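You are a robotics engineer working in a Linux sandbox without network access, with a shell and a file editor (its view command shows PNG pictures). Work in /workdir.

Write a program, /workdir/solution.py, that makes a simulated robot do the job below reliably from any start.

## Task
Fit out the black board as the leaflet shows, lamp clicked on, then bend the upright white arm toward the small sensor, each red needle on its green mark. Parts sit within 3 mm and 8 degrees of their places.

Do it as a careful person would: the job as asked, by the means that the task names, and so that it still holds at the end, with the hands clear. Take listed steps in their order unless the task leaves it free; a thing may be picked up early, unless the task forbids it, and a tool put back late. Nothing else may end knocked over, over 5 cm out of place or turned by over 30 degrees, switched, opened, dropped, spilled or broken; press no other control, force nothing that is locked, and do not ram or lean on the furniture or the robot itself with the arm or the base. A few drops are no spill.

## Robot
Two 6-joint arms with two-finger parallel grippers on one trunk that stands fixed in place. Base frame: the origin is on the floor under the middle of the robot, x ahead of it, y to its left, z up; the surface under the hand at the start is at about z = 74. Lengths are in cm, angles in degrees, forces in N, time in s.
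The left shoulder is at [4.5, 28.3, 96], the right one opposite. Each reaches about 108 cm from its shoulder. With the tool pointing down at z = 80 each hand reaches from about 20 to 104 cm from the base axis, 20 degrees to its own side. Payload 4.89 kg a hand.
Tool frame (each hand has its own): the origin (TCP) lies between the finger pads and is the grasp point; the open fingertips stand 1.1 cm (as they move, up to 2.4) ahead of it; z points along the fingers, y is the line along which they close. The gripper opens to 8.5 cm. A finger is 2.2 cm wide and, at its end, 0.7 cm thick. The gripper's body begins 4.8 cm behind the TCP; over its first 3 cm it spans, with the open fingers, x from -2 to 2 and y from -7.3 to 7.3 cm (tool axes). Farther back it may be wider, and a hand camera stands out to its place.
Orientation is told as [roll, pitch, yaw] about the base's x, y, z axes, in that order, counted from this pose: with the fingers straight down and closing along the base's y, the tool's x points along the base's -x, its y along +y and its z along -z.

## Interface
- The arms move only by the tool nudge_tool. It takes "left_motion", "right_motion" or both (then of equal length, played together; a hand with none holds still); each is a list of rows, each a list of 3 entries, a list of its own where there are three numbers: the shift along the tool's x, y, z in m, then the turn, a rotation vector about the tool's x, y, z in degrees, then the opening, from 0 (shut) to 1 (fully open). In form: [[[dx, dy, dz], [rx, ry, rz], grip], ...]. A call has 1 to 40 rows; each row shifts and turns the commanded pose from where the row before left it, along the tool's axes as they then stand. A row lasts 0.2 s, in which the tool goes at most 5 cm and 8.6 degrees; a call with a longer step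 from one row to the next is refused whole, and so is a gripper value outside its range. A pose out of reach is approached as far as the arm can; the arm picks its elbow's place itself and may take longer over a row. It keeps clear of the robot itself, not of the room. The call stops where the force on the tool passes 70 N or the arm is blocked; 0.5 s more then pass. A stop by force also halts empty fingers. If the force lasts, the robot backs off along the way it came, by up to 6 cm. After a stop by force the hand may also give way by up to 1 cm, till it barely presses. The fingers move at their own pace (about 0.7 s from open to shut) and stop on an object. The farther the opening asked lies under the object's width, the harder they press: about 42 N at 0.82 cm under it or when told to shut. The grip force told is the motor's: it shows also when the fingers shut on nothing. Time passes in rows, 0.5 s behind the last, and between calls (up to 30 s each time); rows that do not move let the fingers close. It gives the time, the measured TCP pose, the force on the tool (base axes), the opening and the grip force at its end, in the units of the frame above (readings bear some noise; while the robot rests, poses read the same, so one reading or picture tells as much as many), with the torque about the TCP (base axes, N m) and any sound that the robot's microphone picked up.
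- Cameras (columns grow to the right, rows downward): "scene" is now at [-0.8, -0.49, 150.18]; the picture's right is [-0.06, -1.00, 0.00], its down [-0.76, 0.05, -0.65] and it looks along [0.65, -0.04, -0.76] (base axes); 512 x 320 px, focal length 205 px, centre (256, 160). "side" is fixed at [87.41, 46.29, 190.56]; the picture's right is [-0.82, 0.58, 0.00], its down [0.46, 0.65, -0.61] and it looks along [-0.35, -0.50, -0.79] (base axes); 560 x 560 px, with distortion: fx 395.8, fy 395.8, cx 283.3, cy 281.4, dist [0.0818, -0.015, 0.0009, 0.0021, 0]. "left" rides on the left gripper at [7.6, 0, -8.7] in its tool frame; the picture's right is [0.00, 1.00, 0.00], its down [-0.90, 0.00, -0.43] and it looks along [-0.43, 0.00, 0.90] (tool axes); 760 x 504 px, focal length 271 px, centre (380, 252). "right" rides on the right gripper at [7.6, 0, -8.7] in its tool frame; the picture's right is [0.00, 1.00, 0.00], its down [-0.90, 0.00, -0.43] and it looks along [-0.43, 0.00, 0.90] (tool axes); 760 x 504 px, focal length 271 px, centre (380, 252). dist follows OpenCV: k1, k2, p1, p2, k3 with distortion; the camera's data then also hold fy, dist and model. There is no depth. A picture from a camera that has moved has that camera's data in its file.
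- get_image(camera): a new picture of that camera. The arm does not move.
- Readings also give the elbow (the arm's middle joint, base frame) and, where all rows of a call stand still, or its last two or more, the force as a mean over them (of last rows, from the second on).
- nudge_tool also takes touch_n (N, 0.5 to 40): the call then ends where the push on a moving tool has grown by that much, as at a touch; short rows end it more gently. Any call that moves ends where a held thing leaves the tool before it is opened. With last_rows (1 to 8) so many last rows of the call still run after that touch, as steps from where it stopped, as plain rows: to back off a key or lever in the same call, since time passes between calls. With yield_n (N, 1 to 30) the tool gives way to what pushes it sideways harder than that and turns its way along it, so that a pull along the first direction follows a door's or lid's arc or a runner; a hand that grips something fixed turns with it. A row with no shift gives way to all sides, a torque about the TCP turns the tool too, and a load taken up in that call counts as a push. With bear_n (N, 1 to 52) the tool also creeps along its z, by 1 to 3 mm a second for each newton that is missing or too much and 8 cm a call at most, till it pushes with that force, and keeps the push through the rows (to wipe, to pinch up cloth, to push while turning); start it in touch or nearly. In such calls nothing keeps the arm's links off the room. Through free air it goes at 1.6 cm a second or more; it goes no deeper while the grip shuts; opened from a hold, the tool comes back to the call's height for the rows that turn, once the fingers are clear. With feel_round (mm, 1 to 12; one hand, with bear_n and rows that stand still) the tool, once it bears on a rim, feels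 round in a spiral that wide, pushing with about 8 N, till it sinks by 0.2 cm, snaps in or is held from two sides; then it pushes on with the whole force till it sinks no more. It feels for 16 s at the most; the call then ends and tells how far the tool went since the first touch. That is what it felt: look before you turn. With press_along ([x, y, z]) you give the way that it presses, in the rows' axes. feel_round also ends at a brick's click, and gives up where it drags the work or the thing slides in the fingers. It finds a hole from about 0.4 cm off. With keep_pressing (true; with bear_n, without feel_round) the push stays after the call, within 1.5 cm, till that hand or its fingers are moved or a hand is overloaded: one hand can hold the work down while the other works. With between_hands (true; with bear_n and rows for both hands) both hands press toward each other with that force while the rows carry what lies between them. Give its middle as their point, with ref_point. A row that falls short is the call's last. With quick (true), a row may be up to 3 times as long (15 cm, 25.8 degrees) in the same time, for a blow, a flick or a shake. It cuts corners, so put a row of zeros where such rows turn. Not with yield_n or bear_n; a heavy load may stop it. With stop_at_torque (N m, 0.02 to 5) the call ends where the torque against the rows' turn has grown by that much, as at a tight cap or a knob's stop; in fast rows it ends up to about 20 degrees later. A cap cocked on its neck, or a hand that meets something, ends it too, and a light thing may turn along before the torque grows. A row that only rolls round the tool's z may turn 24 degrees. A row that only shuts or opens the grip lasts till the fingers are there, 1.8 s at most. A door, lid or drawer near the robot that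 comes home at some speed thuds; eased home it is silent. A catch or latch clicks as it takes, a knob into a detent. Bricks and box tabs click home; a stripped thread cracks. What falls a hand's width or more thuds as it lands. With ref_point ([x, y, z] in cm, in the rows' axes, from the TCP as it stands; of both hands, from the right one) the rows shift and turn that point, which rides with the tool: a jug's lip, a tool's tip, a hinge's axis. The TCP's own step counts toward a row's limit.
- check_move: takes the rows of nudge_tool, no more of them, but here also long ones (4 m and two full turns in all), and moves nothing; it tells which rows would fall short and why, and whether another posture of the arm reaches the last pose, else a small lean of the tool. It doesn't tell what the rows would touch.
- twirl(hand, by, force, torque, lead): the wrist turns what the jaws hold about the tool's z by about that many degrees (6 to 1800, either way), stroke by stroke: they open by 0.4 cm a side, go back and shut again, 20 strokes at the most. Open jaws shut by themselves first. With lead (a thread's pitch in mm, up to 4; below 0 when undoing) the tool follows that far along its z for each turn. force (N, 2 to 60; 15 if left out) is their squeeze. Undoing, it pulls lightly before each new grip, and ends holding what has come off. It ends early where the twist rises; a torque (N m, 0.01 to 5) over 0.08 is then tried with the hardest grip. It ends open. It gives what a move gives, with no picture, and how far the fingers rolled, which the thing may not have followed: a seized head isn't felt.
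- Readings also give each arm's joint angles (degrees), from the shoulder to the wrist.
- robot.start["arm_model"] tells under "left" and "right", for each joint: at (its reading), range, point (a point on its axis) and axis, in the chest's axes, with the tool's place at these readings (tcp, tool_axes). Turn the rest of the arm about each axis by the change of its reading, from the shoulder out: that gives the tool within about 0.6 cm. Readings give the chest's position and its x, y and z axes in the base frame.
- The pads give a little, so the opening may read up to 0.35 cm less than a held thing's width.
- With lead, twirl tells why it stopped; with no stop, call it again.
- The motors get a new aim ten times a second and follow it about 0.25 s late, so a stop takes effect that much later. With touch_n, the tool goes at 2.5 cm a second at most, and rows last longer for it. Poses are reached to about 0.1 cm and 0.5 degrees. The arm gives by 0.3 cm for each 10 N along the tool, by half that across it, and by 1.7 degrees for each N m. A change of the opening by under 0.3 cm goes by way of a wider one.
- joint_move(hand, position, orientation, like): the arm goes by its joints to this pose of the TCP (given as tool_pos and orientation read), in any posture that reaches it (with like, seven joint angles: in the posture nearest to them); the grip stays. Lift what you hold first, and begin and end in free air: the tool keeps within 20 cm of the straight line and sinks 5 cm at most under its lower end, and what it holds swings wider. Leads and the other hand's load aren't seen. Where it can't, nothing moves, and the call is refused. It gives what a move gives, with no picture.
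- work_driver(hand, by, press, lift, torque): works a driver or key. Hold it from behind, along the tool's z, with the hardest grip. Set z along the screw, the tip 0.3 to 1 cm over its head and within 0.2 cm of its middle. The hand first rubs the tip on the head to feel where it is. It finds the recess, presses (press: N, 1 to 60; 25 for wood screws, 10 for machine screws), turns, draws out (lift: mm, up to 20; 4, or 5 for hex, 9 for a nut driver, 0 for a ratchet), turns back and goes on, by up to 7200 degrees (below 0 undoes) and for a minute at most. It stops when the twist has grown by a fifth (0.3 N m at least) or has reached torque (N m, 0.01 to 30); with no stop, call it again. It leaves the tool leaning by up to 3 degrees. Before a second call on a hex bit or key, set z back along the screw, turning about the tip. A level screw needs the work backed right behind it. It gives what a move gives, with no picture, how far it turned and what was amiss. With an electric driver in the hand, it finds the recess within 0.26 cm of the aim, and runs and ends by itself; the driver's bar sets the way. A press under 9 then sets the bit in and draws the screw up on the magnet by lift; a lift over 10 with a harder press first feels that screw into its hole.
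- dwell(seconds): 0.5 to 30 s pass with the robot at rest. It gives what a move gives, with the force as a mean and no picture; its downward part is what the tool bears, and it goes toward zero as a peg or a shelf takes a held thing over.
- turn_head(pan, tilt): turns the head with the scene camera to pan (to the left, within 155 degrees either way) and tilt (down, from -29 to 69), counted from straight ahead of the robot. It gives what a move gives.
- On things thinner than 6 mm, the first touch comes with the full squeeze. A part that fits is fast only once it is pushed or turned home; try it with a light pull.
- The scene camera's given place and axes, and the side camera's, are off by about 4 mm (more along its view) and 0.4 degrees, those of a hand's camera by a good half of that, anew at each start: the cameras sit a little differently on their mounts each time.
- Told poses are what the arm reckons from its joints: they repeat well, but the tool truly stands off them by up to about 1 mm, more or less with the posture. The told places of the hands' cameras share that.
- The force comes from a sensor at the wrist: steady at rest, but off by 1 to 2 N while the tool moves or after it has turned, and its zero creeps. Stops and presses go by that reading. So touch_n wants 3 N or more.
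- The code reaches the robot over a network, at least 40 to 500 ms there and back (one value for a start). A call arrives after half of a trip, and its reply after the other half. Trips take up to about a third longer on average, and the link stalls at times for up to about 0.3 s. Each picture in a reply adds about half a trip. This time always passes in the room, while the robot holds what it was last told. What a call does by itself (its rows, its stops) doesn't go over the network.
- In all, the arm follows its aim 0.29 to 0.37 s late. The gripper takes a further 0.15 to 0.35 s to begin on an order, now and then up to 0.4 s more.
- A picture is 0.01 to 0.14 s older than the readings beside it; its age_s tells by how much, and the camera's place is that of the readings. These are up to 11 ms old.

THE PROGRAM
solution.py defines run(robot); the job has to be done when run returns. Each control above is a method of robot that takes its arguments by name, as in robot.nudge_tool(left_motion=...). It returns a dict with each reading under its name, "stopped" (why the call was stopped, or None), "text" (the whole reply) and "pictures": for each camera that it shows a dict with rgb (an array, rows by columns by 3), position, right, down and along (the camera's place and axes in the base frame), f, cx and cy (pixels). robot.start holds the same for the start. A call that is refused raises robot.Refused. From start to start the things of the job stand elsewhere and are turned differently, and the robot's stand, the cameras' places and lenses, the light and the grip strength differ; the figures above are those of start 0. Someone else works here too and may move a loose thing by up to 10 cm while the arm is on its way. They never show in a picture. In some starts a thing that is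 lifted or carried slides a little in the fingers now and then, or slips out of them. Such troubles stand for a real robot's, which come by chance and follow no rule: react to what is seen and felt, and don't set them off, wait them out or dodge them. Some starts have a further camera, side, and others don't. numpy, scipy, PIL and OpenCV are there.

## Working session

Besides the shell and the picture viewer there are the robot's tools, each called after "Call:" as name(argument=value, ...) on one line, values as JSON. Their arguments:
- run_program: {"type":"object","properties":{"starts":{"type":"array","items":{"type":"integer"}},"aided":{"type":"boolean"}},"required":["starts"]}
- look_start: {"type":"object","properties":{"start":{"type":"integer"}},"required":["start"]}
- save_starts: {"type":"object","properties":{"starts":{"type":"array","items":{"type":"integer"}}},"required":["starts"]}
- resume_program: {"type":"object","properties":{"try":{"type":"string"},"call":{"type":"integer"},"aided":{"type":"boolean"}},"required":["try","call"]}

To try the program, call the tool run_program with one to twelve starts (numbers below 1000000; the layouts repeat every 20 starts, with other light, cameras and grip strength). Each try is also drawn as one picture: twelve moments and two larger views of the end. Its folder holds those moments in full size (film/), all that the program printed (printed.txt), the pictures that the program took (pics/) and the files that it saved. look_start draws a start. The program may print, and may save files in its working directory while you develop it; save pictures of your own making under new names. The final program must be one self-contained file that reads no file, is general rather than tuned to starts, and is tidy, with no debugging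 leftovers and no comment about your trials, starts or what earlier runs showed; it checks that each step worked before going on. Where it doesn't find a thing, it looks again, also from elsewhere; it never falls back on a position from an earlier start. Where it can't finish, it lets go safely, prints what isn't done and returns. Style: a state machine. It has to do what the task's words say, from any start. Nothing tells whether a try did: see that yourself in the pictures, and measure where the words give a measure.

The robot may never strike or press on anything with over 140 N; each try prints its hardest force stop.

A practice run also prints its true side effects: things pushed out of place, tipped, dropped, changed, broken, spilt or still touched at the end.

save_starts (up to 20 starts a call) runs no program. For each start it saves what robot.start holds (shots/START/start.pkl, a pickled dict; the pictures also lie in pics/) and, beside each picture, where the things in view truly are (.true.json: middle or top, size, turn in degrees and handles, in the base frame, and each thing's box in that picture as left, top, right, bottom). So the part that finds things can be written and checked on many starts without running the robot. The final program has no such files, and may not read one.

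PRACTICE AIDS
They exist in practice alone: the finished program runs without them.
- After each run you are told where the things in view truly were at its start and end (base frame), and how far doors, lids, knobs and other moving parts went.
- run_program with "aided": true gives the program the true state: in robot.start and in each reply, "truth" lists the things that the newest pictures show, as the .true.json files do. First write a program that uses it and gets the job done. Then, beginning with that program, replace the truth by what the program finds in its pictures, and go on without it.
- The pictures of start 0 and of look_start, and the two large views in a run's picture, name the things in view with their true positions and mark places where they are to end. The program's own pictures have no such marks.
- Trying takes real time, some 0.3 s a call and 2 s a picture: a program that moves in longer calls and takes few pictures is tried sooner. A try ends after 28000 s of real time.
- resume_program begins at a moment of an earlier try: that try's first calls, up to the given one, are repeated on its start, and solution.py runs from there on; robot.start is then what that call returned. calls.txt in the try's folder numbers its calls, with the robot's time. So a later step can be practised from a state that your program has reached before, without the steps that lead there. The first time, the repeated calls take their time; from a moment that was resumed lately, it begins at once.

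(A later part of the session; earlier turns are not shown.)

```bash
cd /workdir/dev && cat src/d_job.py src/z_dev.py
```

```text
# ---------------------------------------------------------------- choosing a grasp

STAND_OFF = 5.0         # from where the hand looks at a part to where it grips
HOVER = 0.7             # from a part's foot to the rim of its seat while it is lined up


@dataclass
class Transfer:
    """How a part is to be taken, and where to."""
    hand: Hand
    grasp: np.ndarray       # the tool's pose in the part's frame
    width: float
    opening: float
    goal: np.ndarray        # the part's pose in the board's frame
    final: bool             # into its seat, or just to a better place to take it from


def grasps(part, tilts):
    """Poses of the tool in an upright part's frame, with the width gripped, the best first."""
    yaws = [range(0, 360, 20)] if part.round else [(0, 180), (90, 270)]
    highest = part.size[2] - (2.0 if part.round else 0.75)
    for tilt, foot, group in itertools.product(tilts, (part.free_foot, highest), yaws):
        width = part.size[0 if group[0] else 1]
        pads = foot - part.size[2] / 2 + np.cos(np.radians(tilt)) + 1.1 * abs(np.sin(np.radians(tilt)))
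        for aside in (0,) if part.round or group[0] else (0, -0.8, 0.8):
            yield width, [backed(turn(Z, yaw) @ shift(aside, 0, pads) @ turn(Y, tilt) @ DOWN,
                                 fingertip(width) - 1.0) for yaw in group]


def twins(part, pose):
    """The poses in which a part looks the same."""
    return [pose @ turn(Z, yaw) for yaw in range(0, 360, 20 if part.round else 180)]


def awkwardness(tool):
    """Low where the hand's camera is on the robot's side and the wrist is little wound."""
    return abs(heading(-tool[:3, 0])) ** 2


def plan_transfer(hands, room, part, source, goals, tilts, final):
    """The best transfer of a part to one of the goals, or None."""
    boxes = room.boxes(without=part)

    def usable(hand, tool, width, opening):
        return (hand.fits([tool, backed(tool, 2)], opening, boxes) and hand.fits([tool], width, boxes)
                and hand.fits([backed(tool, STAND_OFF), raised(tool, 4)], opening, boxes, TRAVEL_MARGIN))

    for width, choices in grasps(part, tilts):
        for slack in (2.4, 1.2):
            found = []
            for hand, grasp in itertools.product(hands, choices):
                if not usable(hand, source @ grasp, width, width + slack):
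                    continue
                for goal in sorted(goals, key=lambda goal: awkwardness(goal @ grasp)):
                    if usable(hand, room.board @ goal @ grasp, width, width + 1.0):
                        cost = (awkwardness(source @ grasp) + awkwardness(goal @ grasp)
                                + 1000 * norm(source[:3, 3] - hand.skeleton.base))
                        found.append((cost, Transfer(hand, grasp, width, width + slack, goal, final)))
                        break
            if found:
                return min(found, key=lambda item: item[0])[1]
    return None


def free_spots(room, part):
    """Upright poses on the bare board, in its frame, with room for the fingers all round."""
    boxes = tuple(column[2:] for column in room.boxes(without=part))
    spots = lattice(np.arange(-7.0, 8), np.arange(-2.0, 13), [part.size[2] / 2])
    spots = spots[gaps(place(room.board, spots * [1, 1, 0]), part.size[0] / 2 + 2.0, boxes) > 0]
    spots = sorted(spots, key=lambda spot: norm(spot[:2] - [-3, 2]))
    return [shift(*spot) @ turn(Z, yaw) for spot in spots[:25:4] for yaw in range(0, 360, 45)]


# ---------------------------------------------------------------- the job

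class State(Enum):
    SURVEY = auto()
    CALIBRATE = auto()
    NEXT_STEP = auto()
    SEARCH = auto()
    APPROACH = auto()
    GRASP = auto()
    CARRY = auto()
    ALIGN = auto()
    INSERT = auto()
    SET_DOWN = auto()
    RELEASE = auto()
    CHECK_PART = auto()
    READ_DIAL = auto()
    BEND = auto()
    INSPECT = auto()
    RECOVER = auto()
    GIVE_UP = auto()
    DONE = auto()


class Job:
    """The state machine. Each state is the method of its name and returns the next state."""

    TRIES = 12              # for each part and each joint
    TROUBLES = 15           # in all
    ON_MARK = 1.8           # degrees

    def __init__(self, robot):
        self.link = Link(robot)
        self.room = Room()
        self.hands = [Hand(self.link, self.room, side) for side in ("right", "left")]
        self.hand = self.hands[0]
        self.done = {}                      # parts with their poses on the board, joints with their angles
        self.tries = dict.fromkeys(PARTS + JOINTS, 0)
        self.troubles = 0
        self.marks = {}
        self.part = self.joint = self.transfer = None
        self.misses = 0

    def run(self):
        state = State.SURVEY
        while state is not State.DONE:
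            try:
                state = getattr(self, state.name.lower())()
            except Trouble as trouble:
                print(f"{state.name}: {trouble}")
                self.troubles += 1
                state = State.RECOVER if self.troubles < self.TROUBLES else State.GIVE_UP

    # ------------------------------------------------------------ shared moves

    def use(self, hand):
        """Make this the working hand; the other one goes to rest first."""
        if hand is not self.hand:
            self.park()
            self.hand = hand

    def park(self):
        if not near(self.hand.pose, self.hand.rest, 2, 5):
            self.hand.travel(self.hand.rest)

    def look_from(self, tools, hands=None):
        """A picture from the first of these poses that a hand can get to, or None."""
        tools, boxes = list(tools), self.room.boxes()
        for hand in hands or sorted(self.hands, key=lambda hand: hand is not self.hand):
            for tool in tools:
                if hand.fits([tool], hand.width, boxes, TRAVEL_MARGIN) and hand.route(tool):
                    self.use(hand)
                    hand.travel(tool)
                    return hand.picture()
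        return None

    def note_parts(self, picture):
        """Note where the loose parts stand that the picture shows; returns those parts."""
        poses = {part: find_upright(picture, part, self.hand.board) for part in PARTS if part not in self.done}
        seen = {part: pose for part, pose in poses.items() if pose is not None}
        self.room.parts.update(seen)
        return seen

    def spent(self, step):
        self.tries[step] += 1
        return self.tries[step] > self.TRIES

    # ------------------------------------------------------------ getting to know the table

    def survey(self):
        """Find the board with the head's camera, clear the view, and find the leaflet."""
        around = shift(65, 0, TABLE_HEIGHT + BOARD_SIZE[2])
        for gaze in (None, (0, 50), (20, 50), (-20, 50)):
            if gaze:
                self.link.call("turn_head", pan=gaze[0], tilt=gaze[1])
            board = find_board(self.link.picture("scene"), around, 40, range(-40, 41, 2), 2)
            if board is None:
                continue
            self.room.board = board
            for hand in self.hands:
                self.use(hand)
            self.park()
            picture = self.link.picture("scene")
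            board = find_board(picture, board, 4, np.arange(-4, 4.1, 0.5), 4)
            leaflet = None if board is None else find_leaflet(picture, board)
            if leaflet is not None:
                self.room.board, self.room.leaflet = board, inv(board) @ leaflet
                break
        if self.room.board is None:
            raise Trouble("the board does not show")
        return State.CALIBRATE

    def calibrate(self):
        """Look at the board from several sides with each hand, to learn how its camera sits."""
        for hand in reversed(self.hands):
            if hand.board is not None:
                continue
            self.use(hand)
            hand.grip(FULL_OPEN)
            pictures = []
            for height, yaw, pitch in ((20, 0, 0), (10, -70, 0), (10, 0, -25), (10, 70, 0)):
                spots = lattice((-3, -7, -11, -15), 5 * hand.outward + np.array([0, 4, -4]), [height])
                picture = self.look_from([self.room.board @ shift(*spot) @ turn(Z, yaw) @ turn(Y, pitch) @ DOWN
                                          for spot in spots], [hand])
                if picture is not None:
                    pictures.append(picture)
            board = find_board(pictures[0], self.room.board, 4, np.arange(-4, 4.1, 0.5), 6) if pictures[2:] else None
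            if board is None:
                raise Trouble(f"the {hand.side} camera does not show the board")
            hand.mount, hand.board = calibrate_camera(pictures, board)
            self.room.board = hand.board
            for picture in pictures:
                self.note_parts(picture)
        return State.NEXT_STEP

    def next_step(self):
        self.part = next((part for part in PARTS if part not in self.done), None)
        self.joint = next((joint for joint in JOINTS if joint not in self.done), None)
        if self.part:
            return State.APPROACH if self.part in self.room.parts else State.SEARCH
        return State.READ_DIAL if self.joint else State.INSPECT

    # ------------------------------------------------------------ fitting a part

    def search(self):
        """Look for the part where it was last seen, then all round the board."""
        last = self.room.parts.get(self.part, self.hand.pose)[:3, 3]
        spots = place(self.room.board, lattice((-12, 6, 24), (-32, 0, 32), [0]))
        for spot in [np.r_[last[:2], self.room.board[2, 3]], *sorted(spots, key=lambda spot: norm(spot - last))]:
            hands = sorted(self.hands, key=lambda hand: norm(hand.skeleton.base - spot))
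            picture = self.look_from(vantages([spot], (0, 50, -50), (70, 55), (28,)), hands)
            if picture is not None and self.part in self.note_parts(picture):
                return State.APPROACH
        print(f"The {self.part.name} is nowhere to be seen.")
        return State.GIVE_UP

    def approach(self):
        """Choose hand and grasp, go over the part, and see that it is still there."""
        part, source = self.part, self.room.parts[self.part]
        if self.spent(part):
            return State.GIVE_UP
        self.transfer = (
            plan_transfer(self.hands, self.room, part, source, twins(part, part.seat), (0,), True)
            or plan_transfer(self.hands, self.room, part, source, free_spots(self.room, part),
                             (0, -15, 15, -30, 30, -45, 45), False))
        if self.transfer is None:
            print(f"No hand can take the {part.name} where it is.")
            return State.SEARCH
        self.use(self.transfer.hand)
        self.hand.grip(self.transfer.opening)
        self.hand.travel(backed(source @ self.transfer.grasp, STAND_OFF))
        if part not in self.note_parts(self.hand.picture()):
            return State.SEARCH
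        seen = self.room.parts[part]
        seen = moved_to(source, seen[:3, 3]) if part.round else min(twins(part, seen), key=lambda twin: norm(twin - source))
        self.room.parts[part] = seen
        clear = self.hand.fits([seen @ self.transfer.grasp], self.transfer.opening, self.room.boxes(without=part), -0.1)
        return State.GRASP if clear and near(seen, source, 1.0, 10) else State.APPROACH

    def grasp(self):
        hand, part, source = self.hand, self.part, self.room.parts[self.part]
        tool = source @ self.transfer.grasp
        hand.follow([backed(tool, STAND_OFF - 1), tool], 0.5, touch_n=6)
        hand.home_in(tool, 0.1)
        hand.grip(0)
        if abs(hand.width - self.transfer.width) > 0.4:
            raise Trouble(f"the fingers missed the {part.name}")
        hand.part, hand.held = part, inv(hand.pose) @ source
        hand.picture()
        hand.follow([raised(hand.pose, 3.0)], 1.0)
        self.misses = 0
        return State.CARRY

    def hover_pose(self, board):
        """Where the tool holds the part just over its goal."""
        entry = self.part.entry if self.transfer.final else 0
        goal = self.transfer.goal
        if self.part is SENSOR and self.transfer.final:
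            goal = self.done[NEST] @ inv(NEST.seat) @ goal
        return board @ raised(goal, entry + HOVER) @ inv(self.hand.held)

    def carry(self):
        self.hand.travel(raised(self.hover_pose(self.hand.board), 0.5))
        return State.ALIGN

    def align(self):
        """See the part in the fingers and the board in one picture, and line them up."""
        hand = self.hand
        picture = hand.picture()
        if abs(hand.width - self.transfer.width) > 0.5:
            raise Trouble(f"the {self.part.name} has slipped")
        pose, share = fit_part([picture], self.part, hand.pose @ hand.held, RESTING)
        hand.held = inv(hand.pose) @ pose
        self.hover = self.hover_pose(board_in(picture, hand.board))
        hand.home_in(self.hover, 0.03 if self.transfer.final else 0.2)
        return State.INSERT if self.transfer.final else State.SET_DOWN

    def insert(self):
        """Lower the part into its seat and push it home."""
        hand, part = self.hand, self.part
        home = raised(self.hover, -part.entry - HOVER)
        self.link.heard = ""

        def proud():
            return hand.pose[2, 3] - home[2, 3]

        hand.feel_along([raised(hand.pose, -proud() - 0.4)], 0.2, touch_n=5)
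        if proud() > 0.25:
            hand.stand(2, bear_n=30 if part.snaps else 10, feel_round=2)
        if proud() < 0.25:
            return State.RELEASE
        self.misses += 1
        if self.misses > 4:
            raise Trouble(f"the {part.name} does not go in")
        hand.follow([raised(hand.pose, self.hover[2, 3] + 0.3 - hand.pose[2, 3])], 0.5)
        return State.ALIGN

    def set_down(self):
        self.hand.feel_along([raised(self.hand.pose, -HOVER - 1.0)], 0.2, touch_n=4)
        return State.RELEASE

    def release(self):
        hand = self.hand
        self.room.parts[self.part] = hand.pose @ hand.held
        hand.grip(hand.width + 1.0)
        hand.part = None
        hand.follow([backed(hand.pose, STAND_OFF)], 1.5)
        return State.CHECK_PART if self.transfer.final else State.APPROACH

    def seated(self, picture, part):
        """The part's pose on the board, if the picture shows it in its seat, else None."""
        board = board_in(picture, self.hand.board)
        pose, share = fit_part([picture], part, board @ part.seat, RESTING, (0.25, 0.15, 0.12))
        pose = inv(board) @ pose
        return pose if share > 0.5 and near(pose, part.seat, 0.25, 5) else None

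    def check_part(self):
        pose = self.seated(self.hand.picture(), self.part)
        if pose is None:
            print(f"The {self.part.name} is not in its seat.")
            return State.SEARCH
        self.done[self.part] = pose
        self.room.parts[self.part] = self.room.board @ pose
        return State.NEXT_STEP

    # ------------------------------------------------------------ bending the teaching arm

    def measure_joint(self, joint):
        """Read a joint's dial, note its angle, and return how far it is from its mark."""
        index, angles = JOINTS.index(joint), self.room.angles
        shown = range(index, min(index + 2, len(JOINTS))) if index else [index]
        rims = np.vstack([place(dial_pose(self.room.board, angles, i), ring(JOINTS[i].radius + 0.5, 0, 0))
                          for i in shown])
        yaw = heading(self.room.board[:3, 0]) + angles[0] + np.array([0, -15, 15, -30])
        slopes = (25, 35, 45) if index else (50, 40)
        picture = self.look_from(vantages(rims, yaw, slopes, (17, 20, 24, 28)), self.hands)
        if picture is None:
            raise Trouble(f"no camera gets in front of the {joint.name}'s dial")
        dial = dial_pose(self.hand.board, angles, index)
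        if index:
            dial = centre_dial(picture, dial, joint.radius)
        needle = pointer_angle(picture, dial @ shift(0, 0, 0.1), joint.radius, RED)
        if joint not in self.marks:
            self.marks[joint] = pointer_angle(picture, dial, joint.radius, GREEN)
        angles[index] = needle
        if len(shown) > 1:
            expected = dial_pose(self.hand.board, angles, index + 1)
            seen = centre_dial(picture, expected, JOINTS[index + 1].radius)
            angles[index] = heading(place(inv(dial), seen[:3, 3]))
        return self.marks[joint] - angles[index]

    def read_dial(self):
        if abs(self.measure_joint(self.joint)) < self.ON_MARK:
            self.done[self.joint] = self.marks[self.joint]
            return State.NEXT_STEP
        return State.GIVE_UP if self.spent(self.joint) else State.BEND

    def bend(self):
        """Take the joint's link and lead it round the joint's axis to the mark."""
        joint, index, angles = self.joint, JOINTS.index(self.joint), self.room.angles
        count = int(abs(self.marks[joint] - angles[index]) / 3) + 2
        sweep = [[*angles[:index], angle, *angles[index + 1:]]
                 for angle in np.linspace(angles[index], self.marks[joint], count)]
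        rooms = [self.room.boxes(angles=stage) for stage in sweep]
        opening = joint.width + 3.4
        for hand, hold in itertools.product(self.hands, joint.holds):
            arc = [link_pose(hand.board, stage, index) @ hold for stage in sweep]
            if all(hand.fits([tool, backed(tool, 3), backed(tool, 7)], opening, boxes)
                   for tool, boxes in zip(arc, rooms)):
                break
        else:
            raise Trouble(f"no hand can lead the {joint.name}")
        self.use(hand)
        hand.grip(opening)
        hand.travel(backed(arc[0], 7))
        hand.follow(arc[:1], 0.5, touch_n=8)
        hand.home_in(arc[0], 0.1)
        hand.grip(0)
        if abs(hand.width - joint.width) > 0.5:
            raise Trouble(f"the fingers missed the {joint.name}'s link")
        hand.follow(arc[1:], touch_n=40)
        self.room.angles = sweep[-1]
        hand.grip(opening)
        hand.follow([backed(arc[-1], 7)], 1.5)
        return State.READ_DIAL

    # ------------------------------------------------------------ ending

    def inspect(self):
        """Look over all the work once more; what is not right is taken up again."""
        for joint in JOINTS[:-1]:
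            if abs(self.measure_joint(joint)) > self.ON_MARK + 0.7:
                del self.done[joint]
                return State.NEXT_STEP
        self.park()
        print("The board is fitted out and each needle is on its mark.")
        return State.DONE

    def let_go(self):
        """Set down what the working hand holds, open it and draw it back."""
        hand = self.hand
        if hand.part:
            if hand.width > 1.0:
                hand.feel_along([raised(hand.pose, -15)], 0.4, touch_n=4)
            self.room.parts[hand.part] = hand.pose @ hand.held
            hand.part = None
        hand.grip(max(hand.opening, hand.width + 1.5))
        hand.feel_along([backed(hand.pose, STAND_OFF)], 0.5, touch_n=10)

    def recover(self):
        if any(hand.board is None for hand in self.hands):
            return State.SURVEY
        self.let_go()
        return State.SEARCH if self.part else State.NEXT_STEP

    def give_up(self):
        try:
            if self.room.board is not None:
                self.let_go()
                self.park()
        except Trouble as trouble:
            print(f"GIVE_UP: {trouble}")
        print("Not done:", ", ".join(step.name for step in PARTS + JOINTS if step not in self.done))
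        return State.DONE


def run(robot):
    Job(robot).run()


# ---- dev wrapper
import time as _time, pickle as _pickle
_LOG=open('log.txt','w')
np.set_printoptions(suppress=True,precision=2,linewidth=250)
def _log(*a): print(*a,file=_LOG,flush=True)
def _p(T): return 'None' if T is None else '%s yaw %.1f lean %.1f'%(T[:3,3],heading(T[:3,0]),lean(T))
_call=Link.call; _N=[0,0]; _REC=[]; _JOB=[]
def _c(self,control,**a):
    r=_call(self,control,**a); _N[0]+=1
    s='left' if 'left_motion' in a else 'right'
    if control=='nudge_tool':
        _log('  #%d'%_N[0],s[0],len(a[s+'_motion']),{k:v for k,v in a.items() if 'motion' not in k} or '',r[s+'_tool_pos'],r[s+'_orientation'],'F',r[s+'_force'],'w',r[s+'_width'],(r['stopped'] or '')[11:75],r.get('heard') or '')
    elif control=='get_image':
        _N[1]+=1; j=_JOB[0]
        _log('  #%d PIC %d'%(_N[0],_N[1]),a['camera'],[(t['name'].split()[-1],t['now']) if 'now' in t else (t['name'].split()[-1],t['centre'],t['yaw'],t['tilt']) for t in r.get('truth',[]) if ('now' in t and not j.part and j.joint) or (j.part and j.part.name.replace('battery','pack')==t['name'].split()[-1])] or '')
        _REC.append(dict(n=_N[1],call=_N[0],cam=a['camera'],state=j._state,part=j.part and j.part.name,joint=j.joint and j.joint.name,mount=j.hand.mount,board=j.hand.board,rboard=j.room.board,tool=j.hand.pose,held=j.hand.held,width=j.hand.width,truth=r.get('truth'),angles=list(j.room.angles)))
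        _pickle.dump(_REC,open('rec.pkl','wb'))
    return r
Link.call=_c
def _wrap(name):
    f=getattr(Job,name)
    def g(self):
        _JOB[:]=[self]; self._state=name; t=_time.process_time()
        _log(name.upper(),self.part.name if self.part else self.joint.name if self.joint else '')
        try: return f(self)
        except Trouble as e: _log('!! TROUBLE',e); raise
        finally:
            if _time.process_time()-t>3: _log('   cpu %.1f'%(_time.process_time()-t))
    setattr(Job,name,g)
for _s in State:
    if _s is not State.DONE: _wrap(_s.name.lower())
def _trace(name,fmt):
    f=globals()[name]
    def g(*a,**k):
        r=f(*a,**k); m=fmt(r,*a)
        if m: _log('     ',name,m)
        return r
    globals()[name]=g
_trace('fit_part',lambda r,pics,part,*a:_JOB[0].part is part and '%s %s share %.2f'%(part.name,_p(r[0]),r[1]))
_trace('search_plane',lambda r,*a:'%.2f %s'%(r[0],_p(r[1])))
_trace('calibrate_camera',lambda r,*a:'%s %s'%(step_between(np.eye(4),r[0]),_p(r[1])))
_trace('pointer_angle',lambda r,*a:'%.1f'%r)
_trace('centre_dial',lambda r,p,d,*a:'%s'%step_between(d,r)[:2])
_trace('plan_transfer',lambda r,*a:'None' if r is None else '%s grasp %s open %.1f goal %s final %s'%(r.hand.side,_p(r.grasp@DOWN),r.opening,_p(r.goal),r.final))
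```

```bash
cd /workdir && ls runs | tail -20; ls runs/007_start0; cut -c1-210 runs/007_start0/log.txt | head -150
```

```text
002_start0
003_start0
004_start0
004_start1
004_start13
005_start0
006_start0
007_start0
007_start13
calls.txt
film
film.png
log.txt
pics
printed.txt
rec.pkl
solution.py
SURVEY 
  #1 PIC 1 scene 
      search_plane 0.79 [58.96 -2.82 75.5 ] yaw 2.0 lean 0.0
  #2 r 8  [50.04, -57.96, 104.02] [-0.1, -0.2, -0.1] F [-0.4, 0.4, -0.3] w 8.51  
  #3 l 13  [49.93, 57.98, 104.01] [-0.1, -0.1, -0.1] F [0.2, 0.1, 0.3] w 8.51  
  #4 PIC 2 scene 
      search_plane 0.78 [58.91 -2.84 75.5 ] yaw 1.0 lean 0.0
      search_plane 0.86 [81.94 15.81 74.  ] yaw 7.0 lean 0.0
CALIBRATE 
  #5 l 1  [49.95, 57.97, 104.0] [0.0, -0.1, -0.1] F [0.2, 0.0, 0.0] w 8.51  
  #6 l 18  [56.01, 2.13, 95.44] [0.1, 0.3, 1.0] F [0.7, 0.3, 1.2] w 8.51  
  #7 PIC 3 left 
  #8 l 10  [55.81, 2.09, 85.54] [0.2, 0.0, -68.9] F [-2.6, 0.6, -0.2] w 8.51  
  #9 PIC 4 left 
  #10 l 11  [55.84, 2.07, 85.55] [-0.2, -25.0, 1.1] F [0.3, 0.2, 0.9] w 8.51  
  #11 PIC 5 left 
  #12 l 11  [55.85, 2.07, 85.53] [0.2, -0.2, 70.9] F [2.4, -0.3, 1.0] w 8.51  
  #13 PIC 6 left 
      search_plane 0.74 [58.47 -3.29 75.5 ] yaw -1.0 lean 0.0
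      calibrate_camera [-0.1   0.1   0.08  0.14  0.16 -0.33] [58.53 -3.27 75.66] yaw -0.1 lean 0.0
  #14 l 18  [49.78, 58.04, 103.8] [-0.2, -0.3, 0.1] F [0.2, -0.2, 0.4] w 8.51  
  #15 r 1  [50.04, -57.97, 104.01] [-0.1, -0.1, -0.1] F [-0.2, -0.4, -0.2] w 8.51  
  #16 r 16  [55.37, -8.18, 95.71] [0.0, 0.1, -0.1] F [-0.1, -0.9, -1.0] w 8.51  
  #17 PIC 7 right 
  #18 r 10  [55.54, -8.28, 85.68] [-0.1, 0.1, -70.0] F [-0.3, -0.6, 0.1] w 8.51  
  #19 PIC 8 right 
  #20 r 11  [55.53, -8.28, 85.67] [0.4, -25.2, -0.2] F [-0.1, 0.0, 0.0] w 8.51  
  #21 PIC 9 right 
  #22 r 11  [55.57, -4.26, 85.63] [0.1, 0.0, 69.7] F [1.0, -0.9, -0.4] w 8.51  
  #23 PIC 10 right 
      search_plane 0.77 [58.62 -3.3  75.66] yaw -0.6 lean 0.0
      calibrate_camera [-0.01 -0.05 -0.15 -0.04 -0.14  0.02] [58.61 -3.31 75.58] yaw -0.1 lean 0.0
NEXT_STEP 
APPROACH battery
      plan_transfer right grasp [0.   0.   2.49] yaw 0.0 lean 0.0 open 5.4 goal [-6.8 -7.5  1.5] yaw 90.0 lean 0.0 final True
  #24 r 1  [55.58, -4.26, 85.64] [0.1, 0.0, 69.6] F [0.6, -1.0, -0.7] w 5.43  
  #25 r 20  [56.56, -39.05, 83.19] [-0.2, -0.2, 43.2] F [0.3, -0.1, -0.5] w 5.43  
  #26 PIC 11 right [('pack', [56.4, -38.9, 75.5], 43.0, 0)]
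      fit_part battery [ 56.5  -38.91  75.58] yaw 43.1 lean 0.0 share 1.00
GRASP battery
  #27 r 13 {'touch_n': 6} [56.55, -38.87, 78.1] [0.2, 0.2, 43.2] F [0.0, -0.7, -0.1] w 5.43  
  #28 r 1  [56.55, -38.87, 78.1] [0.2, 0.2, 43.2] F [-0.2, -0.9, 0.0] w 0.0  
!! TROUBLE the fingers missed the battery
RECOVER battery
  #29 r 1  [56.55, -38.87, 78.1] [0.2, 0.2, 43.2] F [0.2, -0.7, 0.2] w 1.48  
  #30 r 12 {'touch_n': 10} [56.57, -38.86, 83.06] [0.2, 0.1, 43.2] F [0.7, 0.4, -1.2] w 1.48  
SEARCH battery
  #31 r 7  [54.44, -38.85, 93.07] [-0.2, 0.8, 0.1] F [-0.3, 0.4, -0.7] w 1.48  
  #32 PIC 12 right [('pack', [63.9, -45.1, 75.5], 55.0, 0)]
      fit_part battery [ 64.07 -45.17  75.58] yaw 54.6 lean 0.0 share 0.70
  #33 r 4  [62.49, -35.33, 93.13] [-0.3, 0.5, 0.2] F [-0.8, -0.1, 0.2] w 1.48  
  #34 PIC 13 right [('pack', [63.9, -45.1, 75.5], 55.0, 0)]
      fit_part battery [ 64.02 -45.18  75.58] yaw 54.9 lean 0.0 share 1.00
APPROACH battery
      plan_transfer right grasp [0.   0.   2.49] yaw 0.0 lean 0.0 open 5.4 goal [-6.8 -7.5  1.5] yaw 90.0 lean 0.0 final True
  #35 r 1  [62.48, -35.32, 93.14] [-0.3, 0.5, 0.2] F [-0.9, 0.0, -0.1] w 5.4  
  #36 r 8  [63.99, -45.16, 83.03] [0.3, -0.2, 54.7] F [-0.1, 0.8, 0.0] w 5.4  
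  #37 PIC 14 right [('pack', [63.9, -45.1, 75.5], 55.0, 0)]
      fit_part battery [ 63.97 -45.2   75.58] yaw 55.0 lean 0.0 share 1.00
GRASP battery
  #38 r 12 {'touch_n': 6} [63.99, -45.21, 78.11] [-0.4, 0.0, 54.7] F [0.0, 0.2, -0.4] w 5.4  
  #39 r 1  [64.0, -45.21, 78.12] [-0.4, 0.0, 54.7] F [0.4, -0.3, -0.1] w 3.0  
  #40 PIC 15 right [('pack', [63.9, -45.2, 75.5], 55.0, 0)]
  #41 r 5  [63.97, -45.22, 81.13] [-0.4, 0.0, 54.7] F [0.3, -0.7, -1.7] w 3.0  
CARRY battery
  #42 r 20  [51.74, -10.84, 82.21] [-0.2, -0.3, 89.7] F [0.9, -0.3, -1.5] w 3.0  
ALIGN battery
  #43 PIC 16 right [('pack', [51.7, -10.8, 79.6], 90.0, 0)]
      fit_part battery [ 51.72 -10.85  79.67] yaw 89.6 lean 0.4 share 0.99
  #44 r 2  [51.74, -10.76, 81.56] [-0.6, 0.2, 90.2] F [0.7, -1.1, -1.3] w 3.0  
  #45 r 2  [51.86, -10.75, 81.51] [-0.6, 0.2, 89.7] F [0.5, -1.1, -1.5] w 3.0  
  #46 r 2  [51.74, -10.75, 81.6] [-0.7, -0.3, 90.2] F [0.7, -0.8, -1.9] w 3.0  
  #47 r 2  [51.75, -10.75, 81.58] [-0.6, 0.2, 89.7] F [0.0, -0.8, -2.2] w 3.0  
INSERT battery
  #48 r 13 {'touch_n': 5} [51.78, -10.74, 79.63] [-0.6, 0.2, 89.7] F [0.1, -0.2, 1.3] w 3.0 row 12 (right hand): the force on the tool changed by as much as 
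RELEASE battery
  #49 r 1  [51.77, -10.74, 79.63] [-0.6, 0.2, 89.7] F [0.5, -0.7, 0.7] w 3.99  
  #50 r 5  [51.75, -10.75, 84.64] [-0.6, 0.2, 89.7] F [0.0, 0.2, 0.6] w 3.99  
CHECK_PART battery
  #51 PIC 17 right [('pack', [51.7, -10.7, 77.0], 90.0, 0)]
      fit_part battery [ 51.78 -10.63  77.07] yaw 89.4 lean 0.2 share 0.91
NEXT_STEP battery
APPROACH nest
      plan_transfer left grasp [0.   0.   1.26] yaw -90.0 lean 0.0 open 8.0 goal [-6.4  10.1   1.25] yaw 90.0 lean 0.0 final True
  #52 r 16  [50.16, -58.06, 103.95] [0.2, 0.0, 0.1] F [-0.1, 0.4, 1.1] w 3.99  
  #53 l 1  [49.81, 58.02, 103.78] [-0.1, -0.3, 0.2] F [0.4, 0.3, 0.6] w 8.06  
  #54 l 17  [73.09, 13.05, 81.58] [0.0, 0.1, 22.7] F [0.5, 0.3, 0.7] w 8.06  
  #55 PIC 18 left [('nest', [73.0, 13.1, 75.2], 112.0, 0)]
      fit_part nest [73.1  13.14 75.41] yaw 112.2 lean 0.0 share 1.00
GRASP nest
  #56 l 12 {'touch_n': 6} [73.15, 13.19, 76.7] [0.0, 0.1, 22.2] F [0.7, 0.0, 0.3] w 8.06  
  #57 l 1  [73.16, 13.19, 76.71] [0.0, 0.1, 22.2] F [0.6, 0.0, -0.1] w 5.59  
  #58 PIC 19 left [('nest', [73.0, 13.2, 75.3], 112.0, 0)]
  #59 l 4  [73.14, 13.17, 79.69] [0.0, 0.1, 22.2] F [0.1, -0.5, -1.9] w 5.59  
CARRY nest
  #60 l 13  [52.21, 6.85, 80.5] [-0.1, -0.1, 0.2] F [-0.4, -0.1, -1.5] w 5.59  
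ALIGN nest
  #61 PIC 20 left [('nest', [52.1, 6.9, 79.1], 90.0, 0)]
      fit_part nest [52.16  6.92 79.2 ] yaw 90.2 lean 0.2 share 1.00
  #62 l 2  [52.21, 6.72, 80.04] [-0.1, 0.0, -0.3] F [-0.4, 0.4, -1.2] w 5.59  
  #63 l 2  [52.29, 6.79, 79.98] [0.4, 0.4, -0.3] F [-0.6, 0.2, -1.4] w 5.59  
  #64 l 2  [52.27, 6.79, 80.01] [-0.1, 0.0, 0.2] F [-0.6, -0.1, -1.6] w 5.59  
  #65 l 2  [52.18, 6.77, 79.98] [-0.1, 0.0, -0.3] F [-0.6, 0.2, -1.5] w 5.59  
  #66 l 2  [52.28, 6.78, 80.03] [0.4, -0.1, -0.3] F [-0.8, 0.3, -2.1] w 5.59  
INSERT nest
  #67 l 13 {'touch_n': 5} [52.25, 6.78, 78.21] [0.3, 0.0, -0.3] F [0.0, 0.0, -0.1] w 5.59 row 13 (left hand): the force on the tool changed by as much as  
RELEASE nest
  #68 l 1  [52.25, 6.78, 78.21] [0.3, 0.0, -0.3] F [0.2, 0.4, 0.3] w 6.57  
  #69 l 5  [52.26, 6.77, 83.19] [0.3, 0.0, -0.3] F [-0.1, 0.2, 0.1] w 6.57  
CHECK_PART nest
  #70 PIC 21 left [('nest', [52.1, 6.8, 76.7], 90.0, 0)]
      fit_part nest [52.19  6.84 76.91] yaw 89.7 lean 0.0 share 1.00
NEXT_STEP nest
APPROACH sensor
      plan_transfer left grasp [0.   0.   2.33] yaw 180.0 lean 0.0 open 4.8 goal [-6.4 10.1  2.9] yaw -90.0 lean 0.0 final True
  #71 l 1  [52.27, 6.77, 83.19] [0.3, 0.0, -0.3] F [-0.1, -0.1, 0.0] w 4.86  
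  #72 l 12  [69.0, 26.0, 82.65] [-0.2, 0.1, -86.4] F [-3.4, 0.4, -0.7] w 4.86  
  #73 PIC 22 left [('sensor', [68.9, 25.9, 75.1], 94.0, 0)]
      fit_part sensor [68.98 25.9  75.26] yaw 93.6 lean 0.0 share 1.00
GRASP sensor
  #74 l 13 {'touch_n': 6} [68.99, 25.86, 77.67] [0.3, 0.1, -86.4] F [0.4, 0.5, 0.1] w 4.86  
  #75 l 1  [68.99, 25.85, 77.68] [0.4, 0.0, -86.4] F [0.4, 0.6, 0.5] w 2.39  
  #76 PIC 23 left [('sensor', [69.0, 25.9, 75.1], 94.0, 0)]
  #77 l 5  [69.04, 25.88, 80.68] [0.3, 0.1, -86.4] F [0.8, 0.1, -0.6] w 2.39  
CARRY sensor
  #78 l 26  [52.21, 6.91, 82.94] [0.3, 0.0, 89.9] F [6.8, -0.4, 1.2] w 2.39  
ALIGN sensor
  #79 PIC 24 left [('sensor', [52.2, 7.0, 80.4], -90.0, 0)]
      fit_part sensor [52.23  7.06 80.52] yaw -89.7 lean 0.1 share 1.00
  #80 l 2  [52.07, 6.65, 82.4] [0.3, 0.0, 89.5] F [7.3, -0.7, 1.1] w 2.39  
  #81 l 2  [52.2, 6.77, 82.29] [0.8, 0.0, 89.0] F [6.5, -0.5, 1.1] w 2.39  
  #82 l 2  [52.19, 6.65, 82.39] [0.5, 0.3, 89.5] F [6.8, -0.9, 1.4] w 2.39  
  #83 l 2  [52.09, 6.67, 82.37] [0.5, 0.3, 89.0] F [7.2, -1.0, 1.2] w 2.39  
  #84 l 2  [52.16, 6.75, 82.36] [0.0, -0.1, 89.5] F [7.1, -0.8, 1.1] w 2.39  
INSERT sensor
  #85 l 11 {'touch_n': 5} [52.2, 6.74, 81.65] [-0.1, -0.1, 89.5] F [0.0, -0.2, 1.1] w 2.39 row 6 (left hand): the force on the tool changed by as much as w 
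  #86 l 2 {'bear_n': 10, 'feel_round': 2} [52.08, 6.84, 80.97] [0.4, 0.3, 89.4] F [0.4, -0.5, 1.9] w 2.39 row 2 (left hand): it sank and bears again, or is held from two  
RELEASE sensor
  #87 l 1  [52.07, 6.84, 80.97] [0.4, 0.3, 89.4] F [-0.2, 0.2, -0.1] w 3.34  
  #88 l 5  [52.12, 6.83, 85.97] [0.4, 0.3, 89.4] F [-0.3, 0.4, -0.3] w 3.34  
CHECK_PART sensor
  #89 PIC 25 left [('sensor', [52.1, 6.9, 78.4], -90.0, 0)]
      fit_part sensor [52.11  6.97 78.53] yaw 89.7 lean 0.1 share 1.00
NEXT_STEP sensor
APPROACH lamp
      plan_transfer None
      plan_transfer right grasp [0.   0.   0.89] yaw 0.0 lean 0.0 open 5.4 goal [-3.   2.   2.1] yaw 0.0 lean 0.0 final False
  #90 l 17  [50.06, 58.07, 103.97] [0.1, -0.2, 0.0] F [-3.5, 0.1, -0.9] w 3.34  
  #91 r 1  [50.19, -58.02, 103.94] [0.1, 0.0, 0.1] F [0.1, -0.1, 0.5] w 5.4  
  #92 r 14  [75.98, -30.65, 82.12] [0.0, 0.3, 11.8] F [-0.4, 0.1, 1.7] w 5.4  
```

```bash
cd /workdir && cut -c1-200 runs/007_start0/log.txt | tail -n +151
```

```text
  #93 PIC 26 right [('lamp', [75.8, -30.5, 76.1], 166.0, 0)]
      fit_part lamp [ 75.93 -30.51  76.18] yaw -0.0 lean 0.0 share 1.00
GRASP lamp
  #94 r 13 {'touch_n': 6} [75.91, -30.49, 77.13] [-0.1, -0.3, 12.2] F [0.0, 0.4, -0.4] w 5.4  
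  #95 r 1  [75.91, -30.49, 77.12] [-0.1, -0.3, 12.2] F [-0.1, -0.1, -0.4] w 3.0  
  #96 PIC 27 right [('lamp', [75.8, -30.5, 76.1], 166.0, 0)]
  #97 r 4  [75.94, -30.5, 80.09] [-0.1, -0.3, 12.2] F [-0.5, 0.1, -0.8] w 3.0  
CARRY lamp
  #98 r 35  [55.64, -1.32, 79.87] [0.1, -0.3, 0.0] F [0.1, -0.2, -0.1] w 3.0  
ALIGN lamp
  #99 PIC 28 right [('lamp', [55.5, -1.3, 78.8], 154.0, 0)]
      fit_part lamp [55.71 -1.33 78.93] yaw -0.2 lean 0.2 share 0.90
  #100 r 2  [55.57, -1.31, 79.26] [0.1, -0.3, 0.0] F [-0.3, 0.9, -0.3] w 3.0  
SET_DOWN lamp
  #101 r 10 {'touch_n': 4} [55.54, -1.29, 78.63] [0.1, -0.3, 0.0] F [0.4, 0.4, 0.4] w 3.0 row 7 (right hand): the force on the tool changed by as much as  
RELEASE lamp
  #102 r 1  [55.54, -1.29, 78.62] [0.1, -0.3, 0.5] F [0.1, -0.3, -0.3] w 4.03  
  #103 r 5  [55.54, -1.29, 83.64] [0.1, -0.3, 0.5] F [0.0, -0.3, -1.0] w 4.03  
APPROACH lamp
      plan_transfer left grasp [0.   0.   0.89] yaw 0.0 lean 0.0 open 5.4 goal [ 7.5  13.75  3.1 ] yaw 10.0 lean 0.0 final True
  #104 r 19  [49.83, -57.93, 104.19] [-0.3, 0.2, -0.3] F [-0.1, 0.0, -0.5] w 4.03  
  #105 l 1  [50.06, 58.05, 103.96] [0.1, -0.2, 0.0] F [-3.4, 0.5, -0.9] w 5.36  
  #106 l 20  [55.61, -1.37, 83.52] [0.1, -0.1, 0.0] F [-2.9, 1.0, -0.6] w 5.36  
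  #107 PIC 29 left [('lamp', [55.4, -1.3, 77.6], 154.0, 0)]
      fit_part lamp [55.53 -1.29 77.76] yaw 60.0 lean 0.0 share 0.78
GRASP lamp
  #108 l 12 {'touch_n': 6} [55.57, -1.3, 78.69] [0.6, -0.2, -0.5] F [-0.1, -0.6, -0.2] w 5.36  
  #109 l 1  [55.57, -1.3, 78.71] [0.6, 0.1, -0.5] F [0.0, -0.7, 1.1] w 3.0  
  #110 PIC 30 left [('lamp', [55.4, -1.2, 77.6], 154.0, 0)]
  #111 l 5  [55.54, -1.27, 81.68] [0.6, 0.1, -0.5] F [-0.3, -0.5, -0.6] w 3.0  
CARRY lamp
  #112 l 8  [66.06, 10.53, 81.86] [0.1, -0.1, 9.7] F [-0.3, -0.7, -0.7] w 3.0  
ALIGN lamp
  #113 PIC 31 left [('lamp', [65.9, 10.6, 80.7], 164.0, 1)]
      fit_part lamp [66.03 10.61 80.91] yaw 10.0 lean 0.4 share 0.90
  #114 l 2  [66.13, 10.32, 81.45] [0.7, 0.3, 9.7] F [0.1, -0.8, 0.0] w 3.0  
  #115 l 2  [66.14, 10.34, 81.45] [0.7, 0.3, 9.7] F [-0.2, -0.6, 0.0] w 3.0  
  #116 l 2  [66.03, 10.44, 81.38] [0.1, -0.1, 9.7] F [0.0, -0.3, 0.4] w 3.0  
  #117 l 2  [66.11, 10.36, 81.43] [0.6, -0.2, 9.2] F [0.1, -0.1, -0.1] w 3.0  
  #118 l 2  [66.13, 10.37, 81.43] [0.2, 0.4, 9.7] F [0.0, -0.5, 0.1] w 3.0  
INSERT lamp
  #119 l 12 {'touch_n': 5} [66.2, 10.4, 79.72] [0.5, 0.3, 9.7] F [0.3, 0.1, 0.7] w 3.0 row 11 (left hand): the force on the tool changed by as much as  snap
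RELEASE lamp
  #120 l 1  [66.08, 10.42, 79.75] [0.5, 0.3, 9.7] F [-0.2, 0.1, 0.3] w 4.03  
  #121 l 5  [66.08, 10.41, 84.73] [0.5, 0.3, 9.7] F [0.2, 0.2, 0.0] w 4.03  
CHECK_PART lamp
  #122 PIC 32 left [('lamp', [66.0, 10.5, 78.6], 164.0, 0)]
      fit_part lamp [66.15 10.5  78.76] yaw 89.9 lean 0.0 share 0.76
NEXT_STEP lamp
READ_DIAL turret
  #123 l 17  [49.94, 58.04, 103.85] [-0.5, -0.2, 0.3] F [-0.2, 0.1, 0.3] w 4.03  
  #124 r 15  [58.67, -13.85, 93.02] [0.0, -19.3, -0.2] F [0.1, -0.4, -0.7] w 4.03  
  #125 PIC 33 right [('shoulder', 0.0), ('elbow', -0.0), ('turret', 0.0), ('wrist', -0.0)]
      pointer_angle 0.1
      pointer_angle 30.9
BEND turret
  #126 r 1  [58.67, -13.88, 93.0] [-0.1, -19.3, -0.2] F [-0.3, -0.2, -1.4] w 6.73  
  #127 r 6  [57.94, -13.81, 94.53] [0.3, -55.1, -0.2] F [-0.7, 0.5, -0.1] w 6.73  
  #128 r 16 {'touch_n': 8} [63.71, -13.82, 90.43] [-0.6, -55.0, 0.6] F [-0.4, -0.1, 0.2] w 6.73  
  #129 r 1  [63.71, -13.81, 90.43] [-0.6, -55.0, 0.6] F [-0.3, -0.1, 0.5] w 3.31  
  #130 r 12 {'touch_n': 40} [63.74, -14.01, 90.44] [-0.2, -55.1, 30.8] F [-1.3, 1.1, 0.0] w 3.31  
  #131 r 1  [63.78, -14.1, 90.59] [0.5, -54.9, 30.3] F [-0.1, -1.1, 0.1] w 6.69  
  #132 r 6  [58.71, -16.92, 94.41] [0.4, -54.9, 30.3] F [0.5, -1.2, -0.3] w 6.69  
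READ_DIAL turret
  #133 r 3  [62.79, -14.62, 89.46] [-0.6, -39.5, 31.2] F [0.8, -1.2, -0.1] w 6.69  
  #134 PIC 34 right [('shoulder', -0.2), ('turret', 30.5), ('elbow', -0.0), ('wrist', -0.0)]
      pointer_angle 30.6
NEXT_STEP turret
READ_DIAL shoulder
  #135 r 16  [61.53, -15.4, 101.41] [0.1, -44.5, 30.6] F [0.5, -0.9, 0.3] w 6.69  
  #136 PIC 35 right [('elbow', -0.0), ('wrist', -0.0), ('shoulder', -0.2), ('turret', 30.5)]
      centre_dial [-0.16 -0.02]
      pointer_angle 0.0
      pointer_angle 44.8
      centre_dial [ 0.01 -0.12]
BEND shoulder
  #137 r 1  [61.53, -15.4, 101.4] [0.2, -44.5, 30.6] F [0.7, -1.0, 0.2] w 6.69  
  #138 r 4  [58.8, -17.0, 94.61] [0.8, -54.9, 29.9] F [0.7, -0.2, -0.1] w 6.69  
  #139 r 16 {'touch_n': 8} [63.77, -14.05, 90.38] [0.9, -54.8, 29.9] F [-0.9, -0.9, 0.7] w 6.69  
  #140 r 2  [63.76, -14.16, 90.45] [0.4, -55.2, 29.8] F [-0.5, -1.2, 0.4] w 6.69  
  #141 r 2  [63.77, -14.05, 90.46] [1.6, -55.1, 29.3] F [-0.4, -0.9, -0.1] w 6.69  
  #142 r 1  [63.76, -14.04, 90.47] [1.6, -55.1, 29.3] F [1.0, 0.8, 0.3] w 3.31  
  #143 r 17 {'touch_n': 40} [61.6, -10.44, 88.79] [-59.5, -35.9, 75.8] F [1.5, 3.3, -0.6] w 3.31  
  #144 r 1  [61.49, -10.48, 88.8] [-60.1, -35.5, 75.7] F [-0.6, 1.1, -1.7] w 6.69  
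  #145 r 6  [55.3, -11.03, 91.55] [-60.1, -35.5, 75.7] F [0.1, 0.9, -2.5] w 6.69  
READ_DIAL shoulder
  #146 r 11  [59.51, -11.82, 99.84] [0.4, -44.6, 30.3] F [0.3, 0.1, -1.8] w 6.69  
  #147 PIC 36 right [('elbow', 0.1), ('shoulder', 44.6), ('wrist', 0.1), ('turret', 30.9)]
      centre_dial [-0.12 -0.05]
      pointer_angle 45.0
      centre_dial [-0.01 -0.2 ]
NEXT_STEP shoulder
READ_DIAL elbow
  #148 r 4  [53.46, -6.83, 104.82] [0.0, -54.1, 30.5] F [0.6, 0.0, -1.0] w 6.69  
  #149 PIC 37 right [('wrist', 0.1), ('elbow', 0.1), ('shoulder', 44.6), ('turret', 30.9)]
      centre_dial [-0.07  0.08]
      pointer_angle 3.0
      pointer_angle 60.5
      centre_dial [ 0.01 -0.23]
BEND elbow
  #150 r 1  [53.47, -6.84, 104.81] [0.0, -54.1, 30.5] F [0.3, 0.0, -0.8] w 5.81  
  #151 r 16  [60.08, -7.03, 103.03] [0.2, 29.8, -59.4] F [0.6, 0.0, -1.7] w 5.81  
  #152 r 15 {'touch_n': 8} [58.27, -4.06, 96.96] [-0.2, 30.1, -59.5] F [-0.4, 0.2, 0.5] w 5.81  
  #153 r 1  [58.27, -4.06, 96.95] [0.1, 30.1, -59.4] F [0.2, 0.3, 2.7] w 2.36  
  #154 r 21 {'touch_n': 40} [57.28, -2.23, 92.16] [0.0, -29.3, -59.6] F [-4.7, 4.0, 0.8] w 2.36  
  #155 r 1  [57.28, -2.23, 92.15] [0.0, -29.4, -59.6] F [-1.0, 1.4, -0.4] w 5.81  
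  #156 r 6  [55.72, 0.38, 98.1] [-0.4, -29.1, -59.3] F [-1.1, 0.9, -0.6] w 5.81  
READ_DIAL elbow
  #157 r 13  [52.6, -5.63, 99.92] [-0.6, -54.6, 31.1] F [-0.2, 1.1, 1.1] w 5.81  
  #158 PIC 38 right [('elbow', 58.7), ('wrist', 0.3), ('shoulder', 44.6), ('turret', 30.4)]
      centre_dial [0.01 0.06]
      pointer_angle 58.2
      centre_dial [0.1  0.18]
NEXT_STEP elbow
READ_DIAL wrist
  #159 r 3  [50.43, -1.37, 96.96] [0.1, -44.4, 30.5] F [-0.2, 0.3, -0.3] w 5.81  
  #160 PIC 39 right [('elbow', 58.7), ('wrist', 0.3), ('shoulder', 44.6), ('turret', 30.4)]
      centre_dial [0.1  0.03]
      pointer_angle 0.5
      pointer_angle 45.1
BEND wrist
  #161 r 1  [50.45, -1.38, 96.97] [0.1, -44.5, 30.5] F [-0.1, 0.3, -0.2] w 5.81  
  #162 r 14  [53.12, 4.82, 96.95] [-0.2, 6.7, -59.6] F [-0.9, -0.2, -0.1] w 5.81  
  #163 r 15 {'touch_n': 8} [52.72, 5.52, 89.99] [-0.1, 6.7, -59.6] F [0.2, 0.4, 0.4] w 5.81  
  #164 r 1  [52.72, 5.51, 89.96] [-0.1, 6.7, -59.5] F [-1.0, -0.6, 0.3] w 2.36  
  #165 r 16 {'touch_n': 40} [53.65, 3.94, 86.98] [0.0, -38.2, -59.6] F [-1.9, 2.7, -0.7] w 2.36  
  #166 r 1  [53.64, 3.93, 86.98] [0.0, -38.2, -59.1] F [-1.0, 1.1, -0.2] w 5.78  
  #167 r 6  [51.48, 7.63, 92.33] [0.0, -38.2, -59.7] F [-1.0, 0.7, -0.8] w 5.78  
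READ_DIAL wrist
  #168 r 13  [50.42, -1.32, 96.99] [0.0, -44.5, 30.2] F [0.0, 0.1, -0.6] w 5.78  
  #169 PIC 40 right [('elbow', 60.4), ('wrist', 44.5), ('shoulder', 43.5), ('turret', 30.5)]
      centre_dial [-0.08  0.05]
      pointer_angle 45.9
NEXT_STEP wrist
INSPECT 
  #170 r 12  [62.86, -14.53, 93.71] [-0.1, -39.6, 30.9] F [-0.1, 0.7, -0.5] w 5.78  
  #171 PIC 41 right 
      pointer_angle 30.8
  #172 r 6  [59.62, -11.9, 99.92] [0.4, -44.2, 30.4] F [-0.2, 0.2, -0.2] w 5.78  
  #173 PIC 42 right 
      centre_dial [-0.11 -0.02]
      pointer_angle 42.8
      centre_dial [0.02 0.02]
  #174 r 4  [52.72, -5.86, 98.3] [-0.3, -44.4, 30.8] F [-0.1, 0.0, -0.6] w 5.78  
  #175 PIC 43 right 
      centre_dial [0.01 0.1 ]
      pointer_angle 60.8
      centre_dial [0.1  0.05]
  #176 r 17  [49.91, -57.99, 103.93] [0.2, 0.1, -0.3] F [-0.2, 0.6, -1.3] w 5.78  
```

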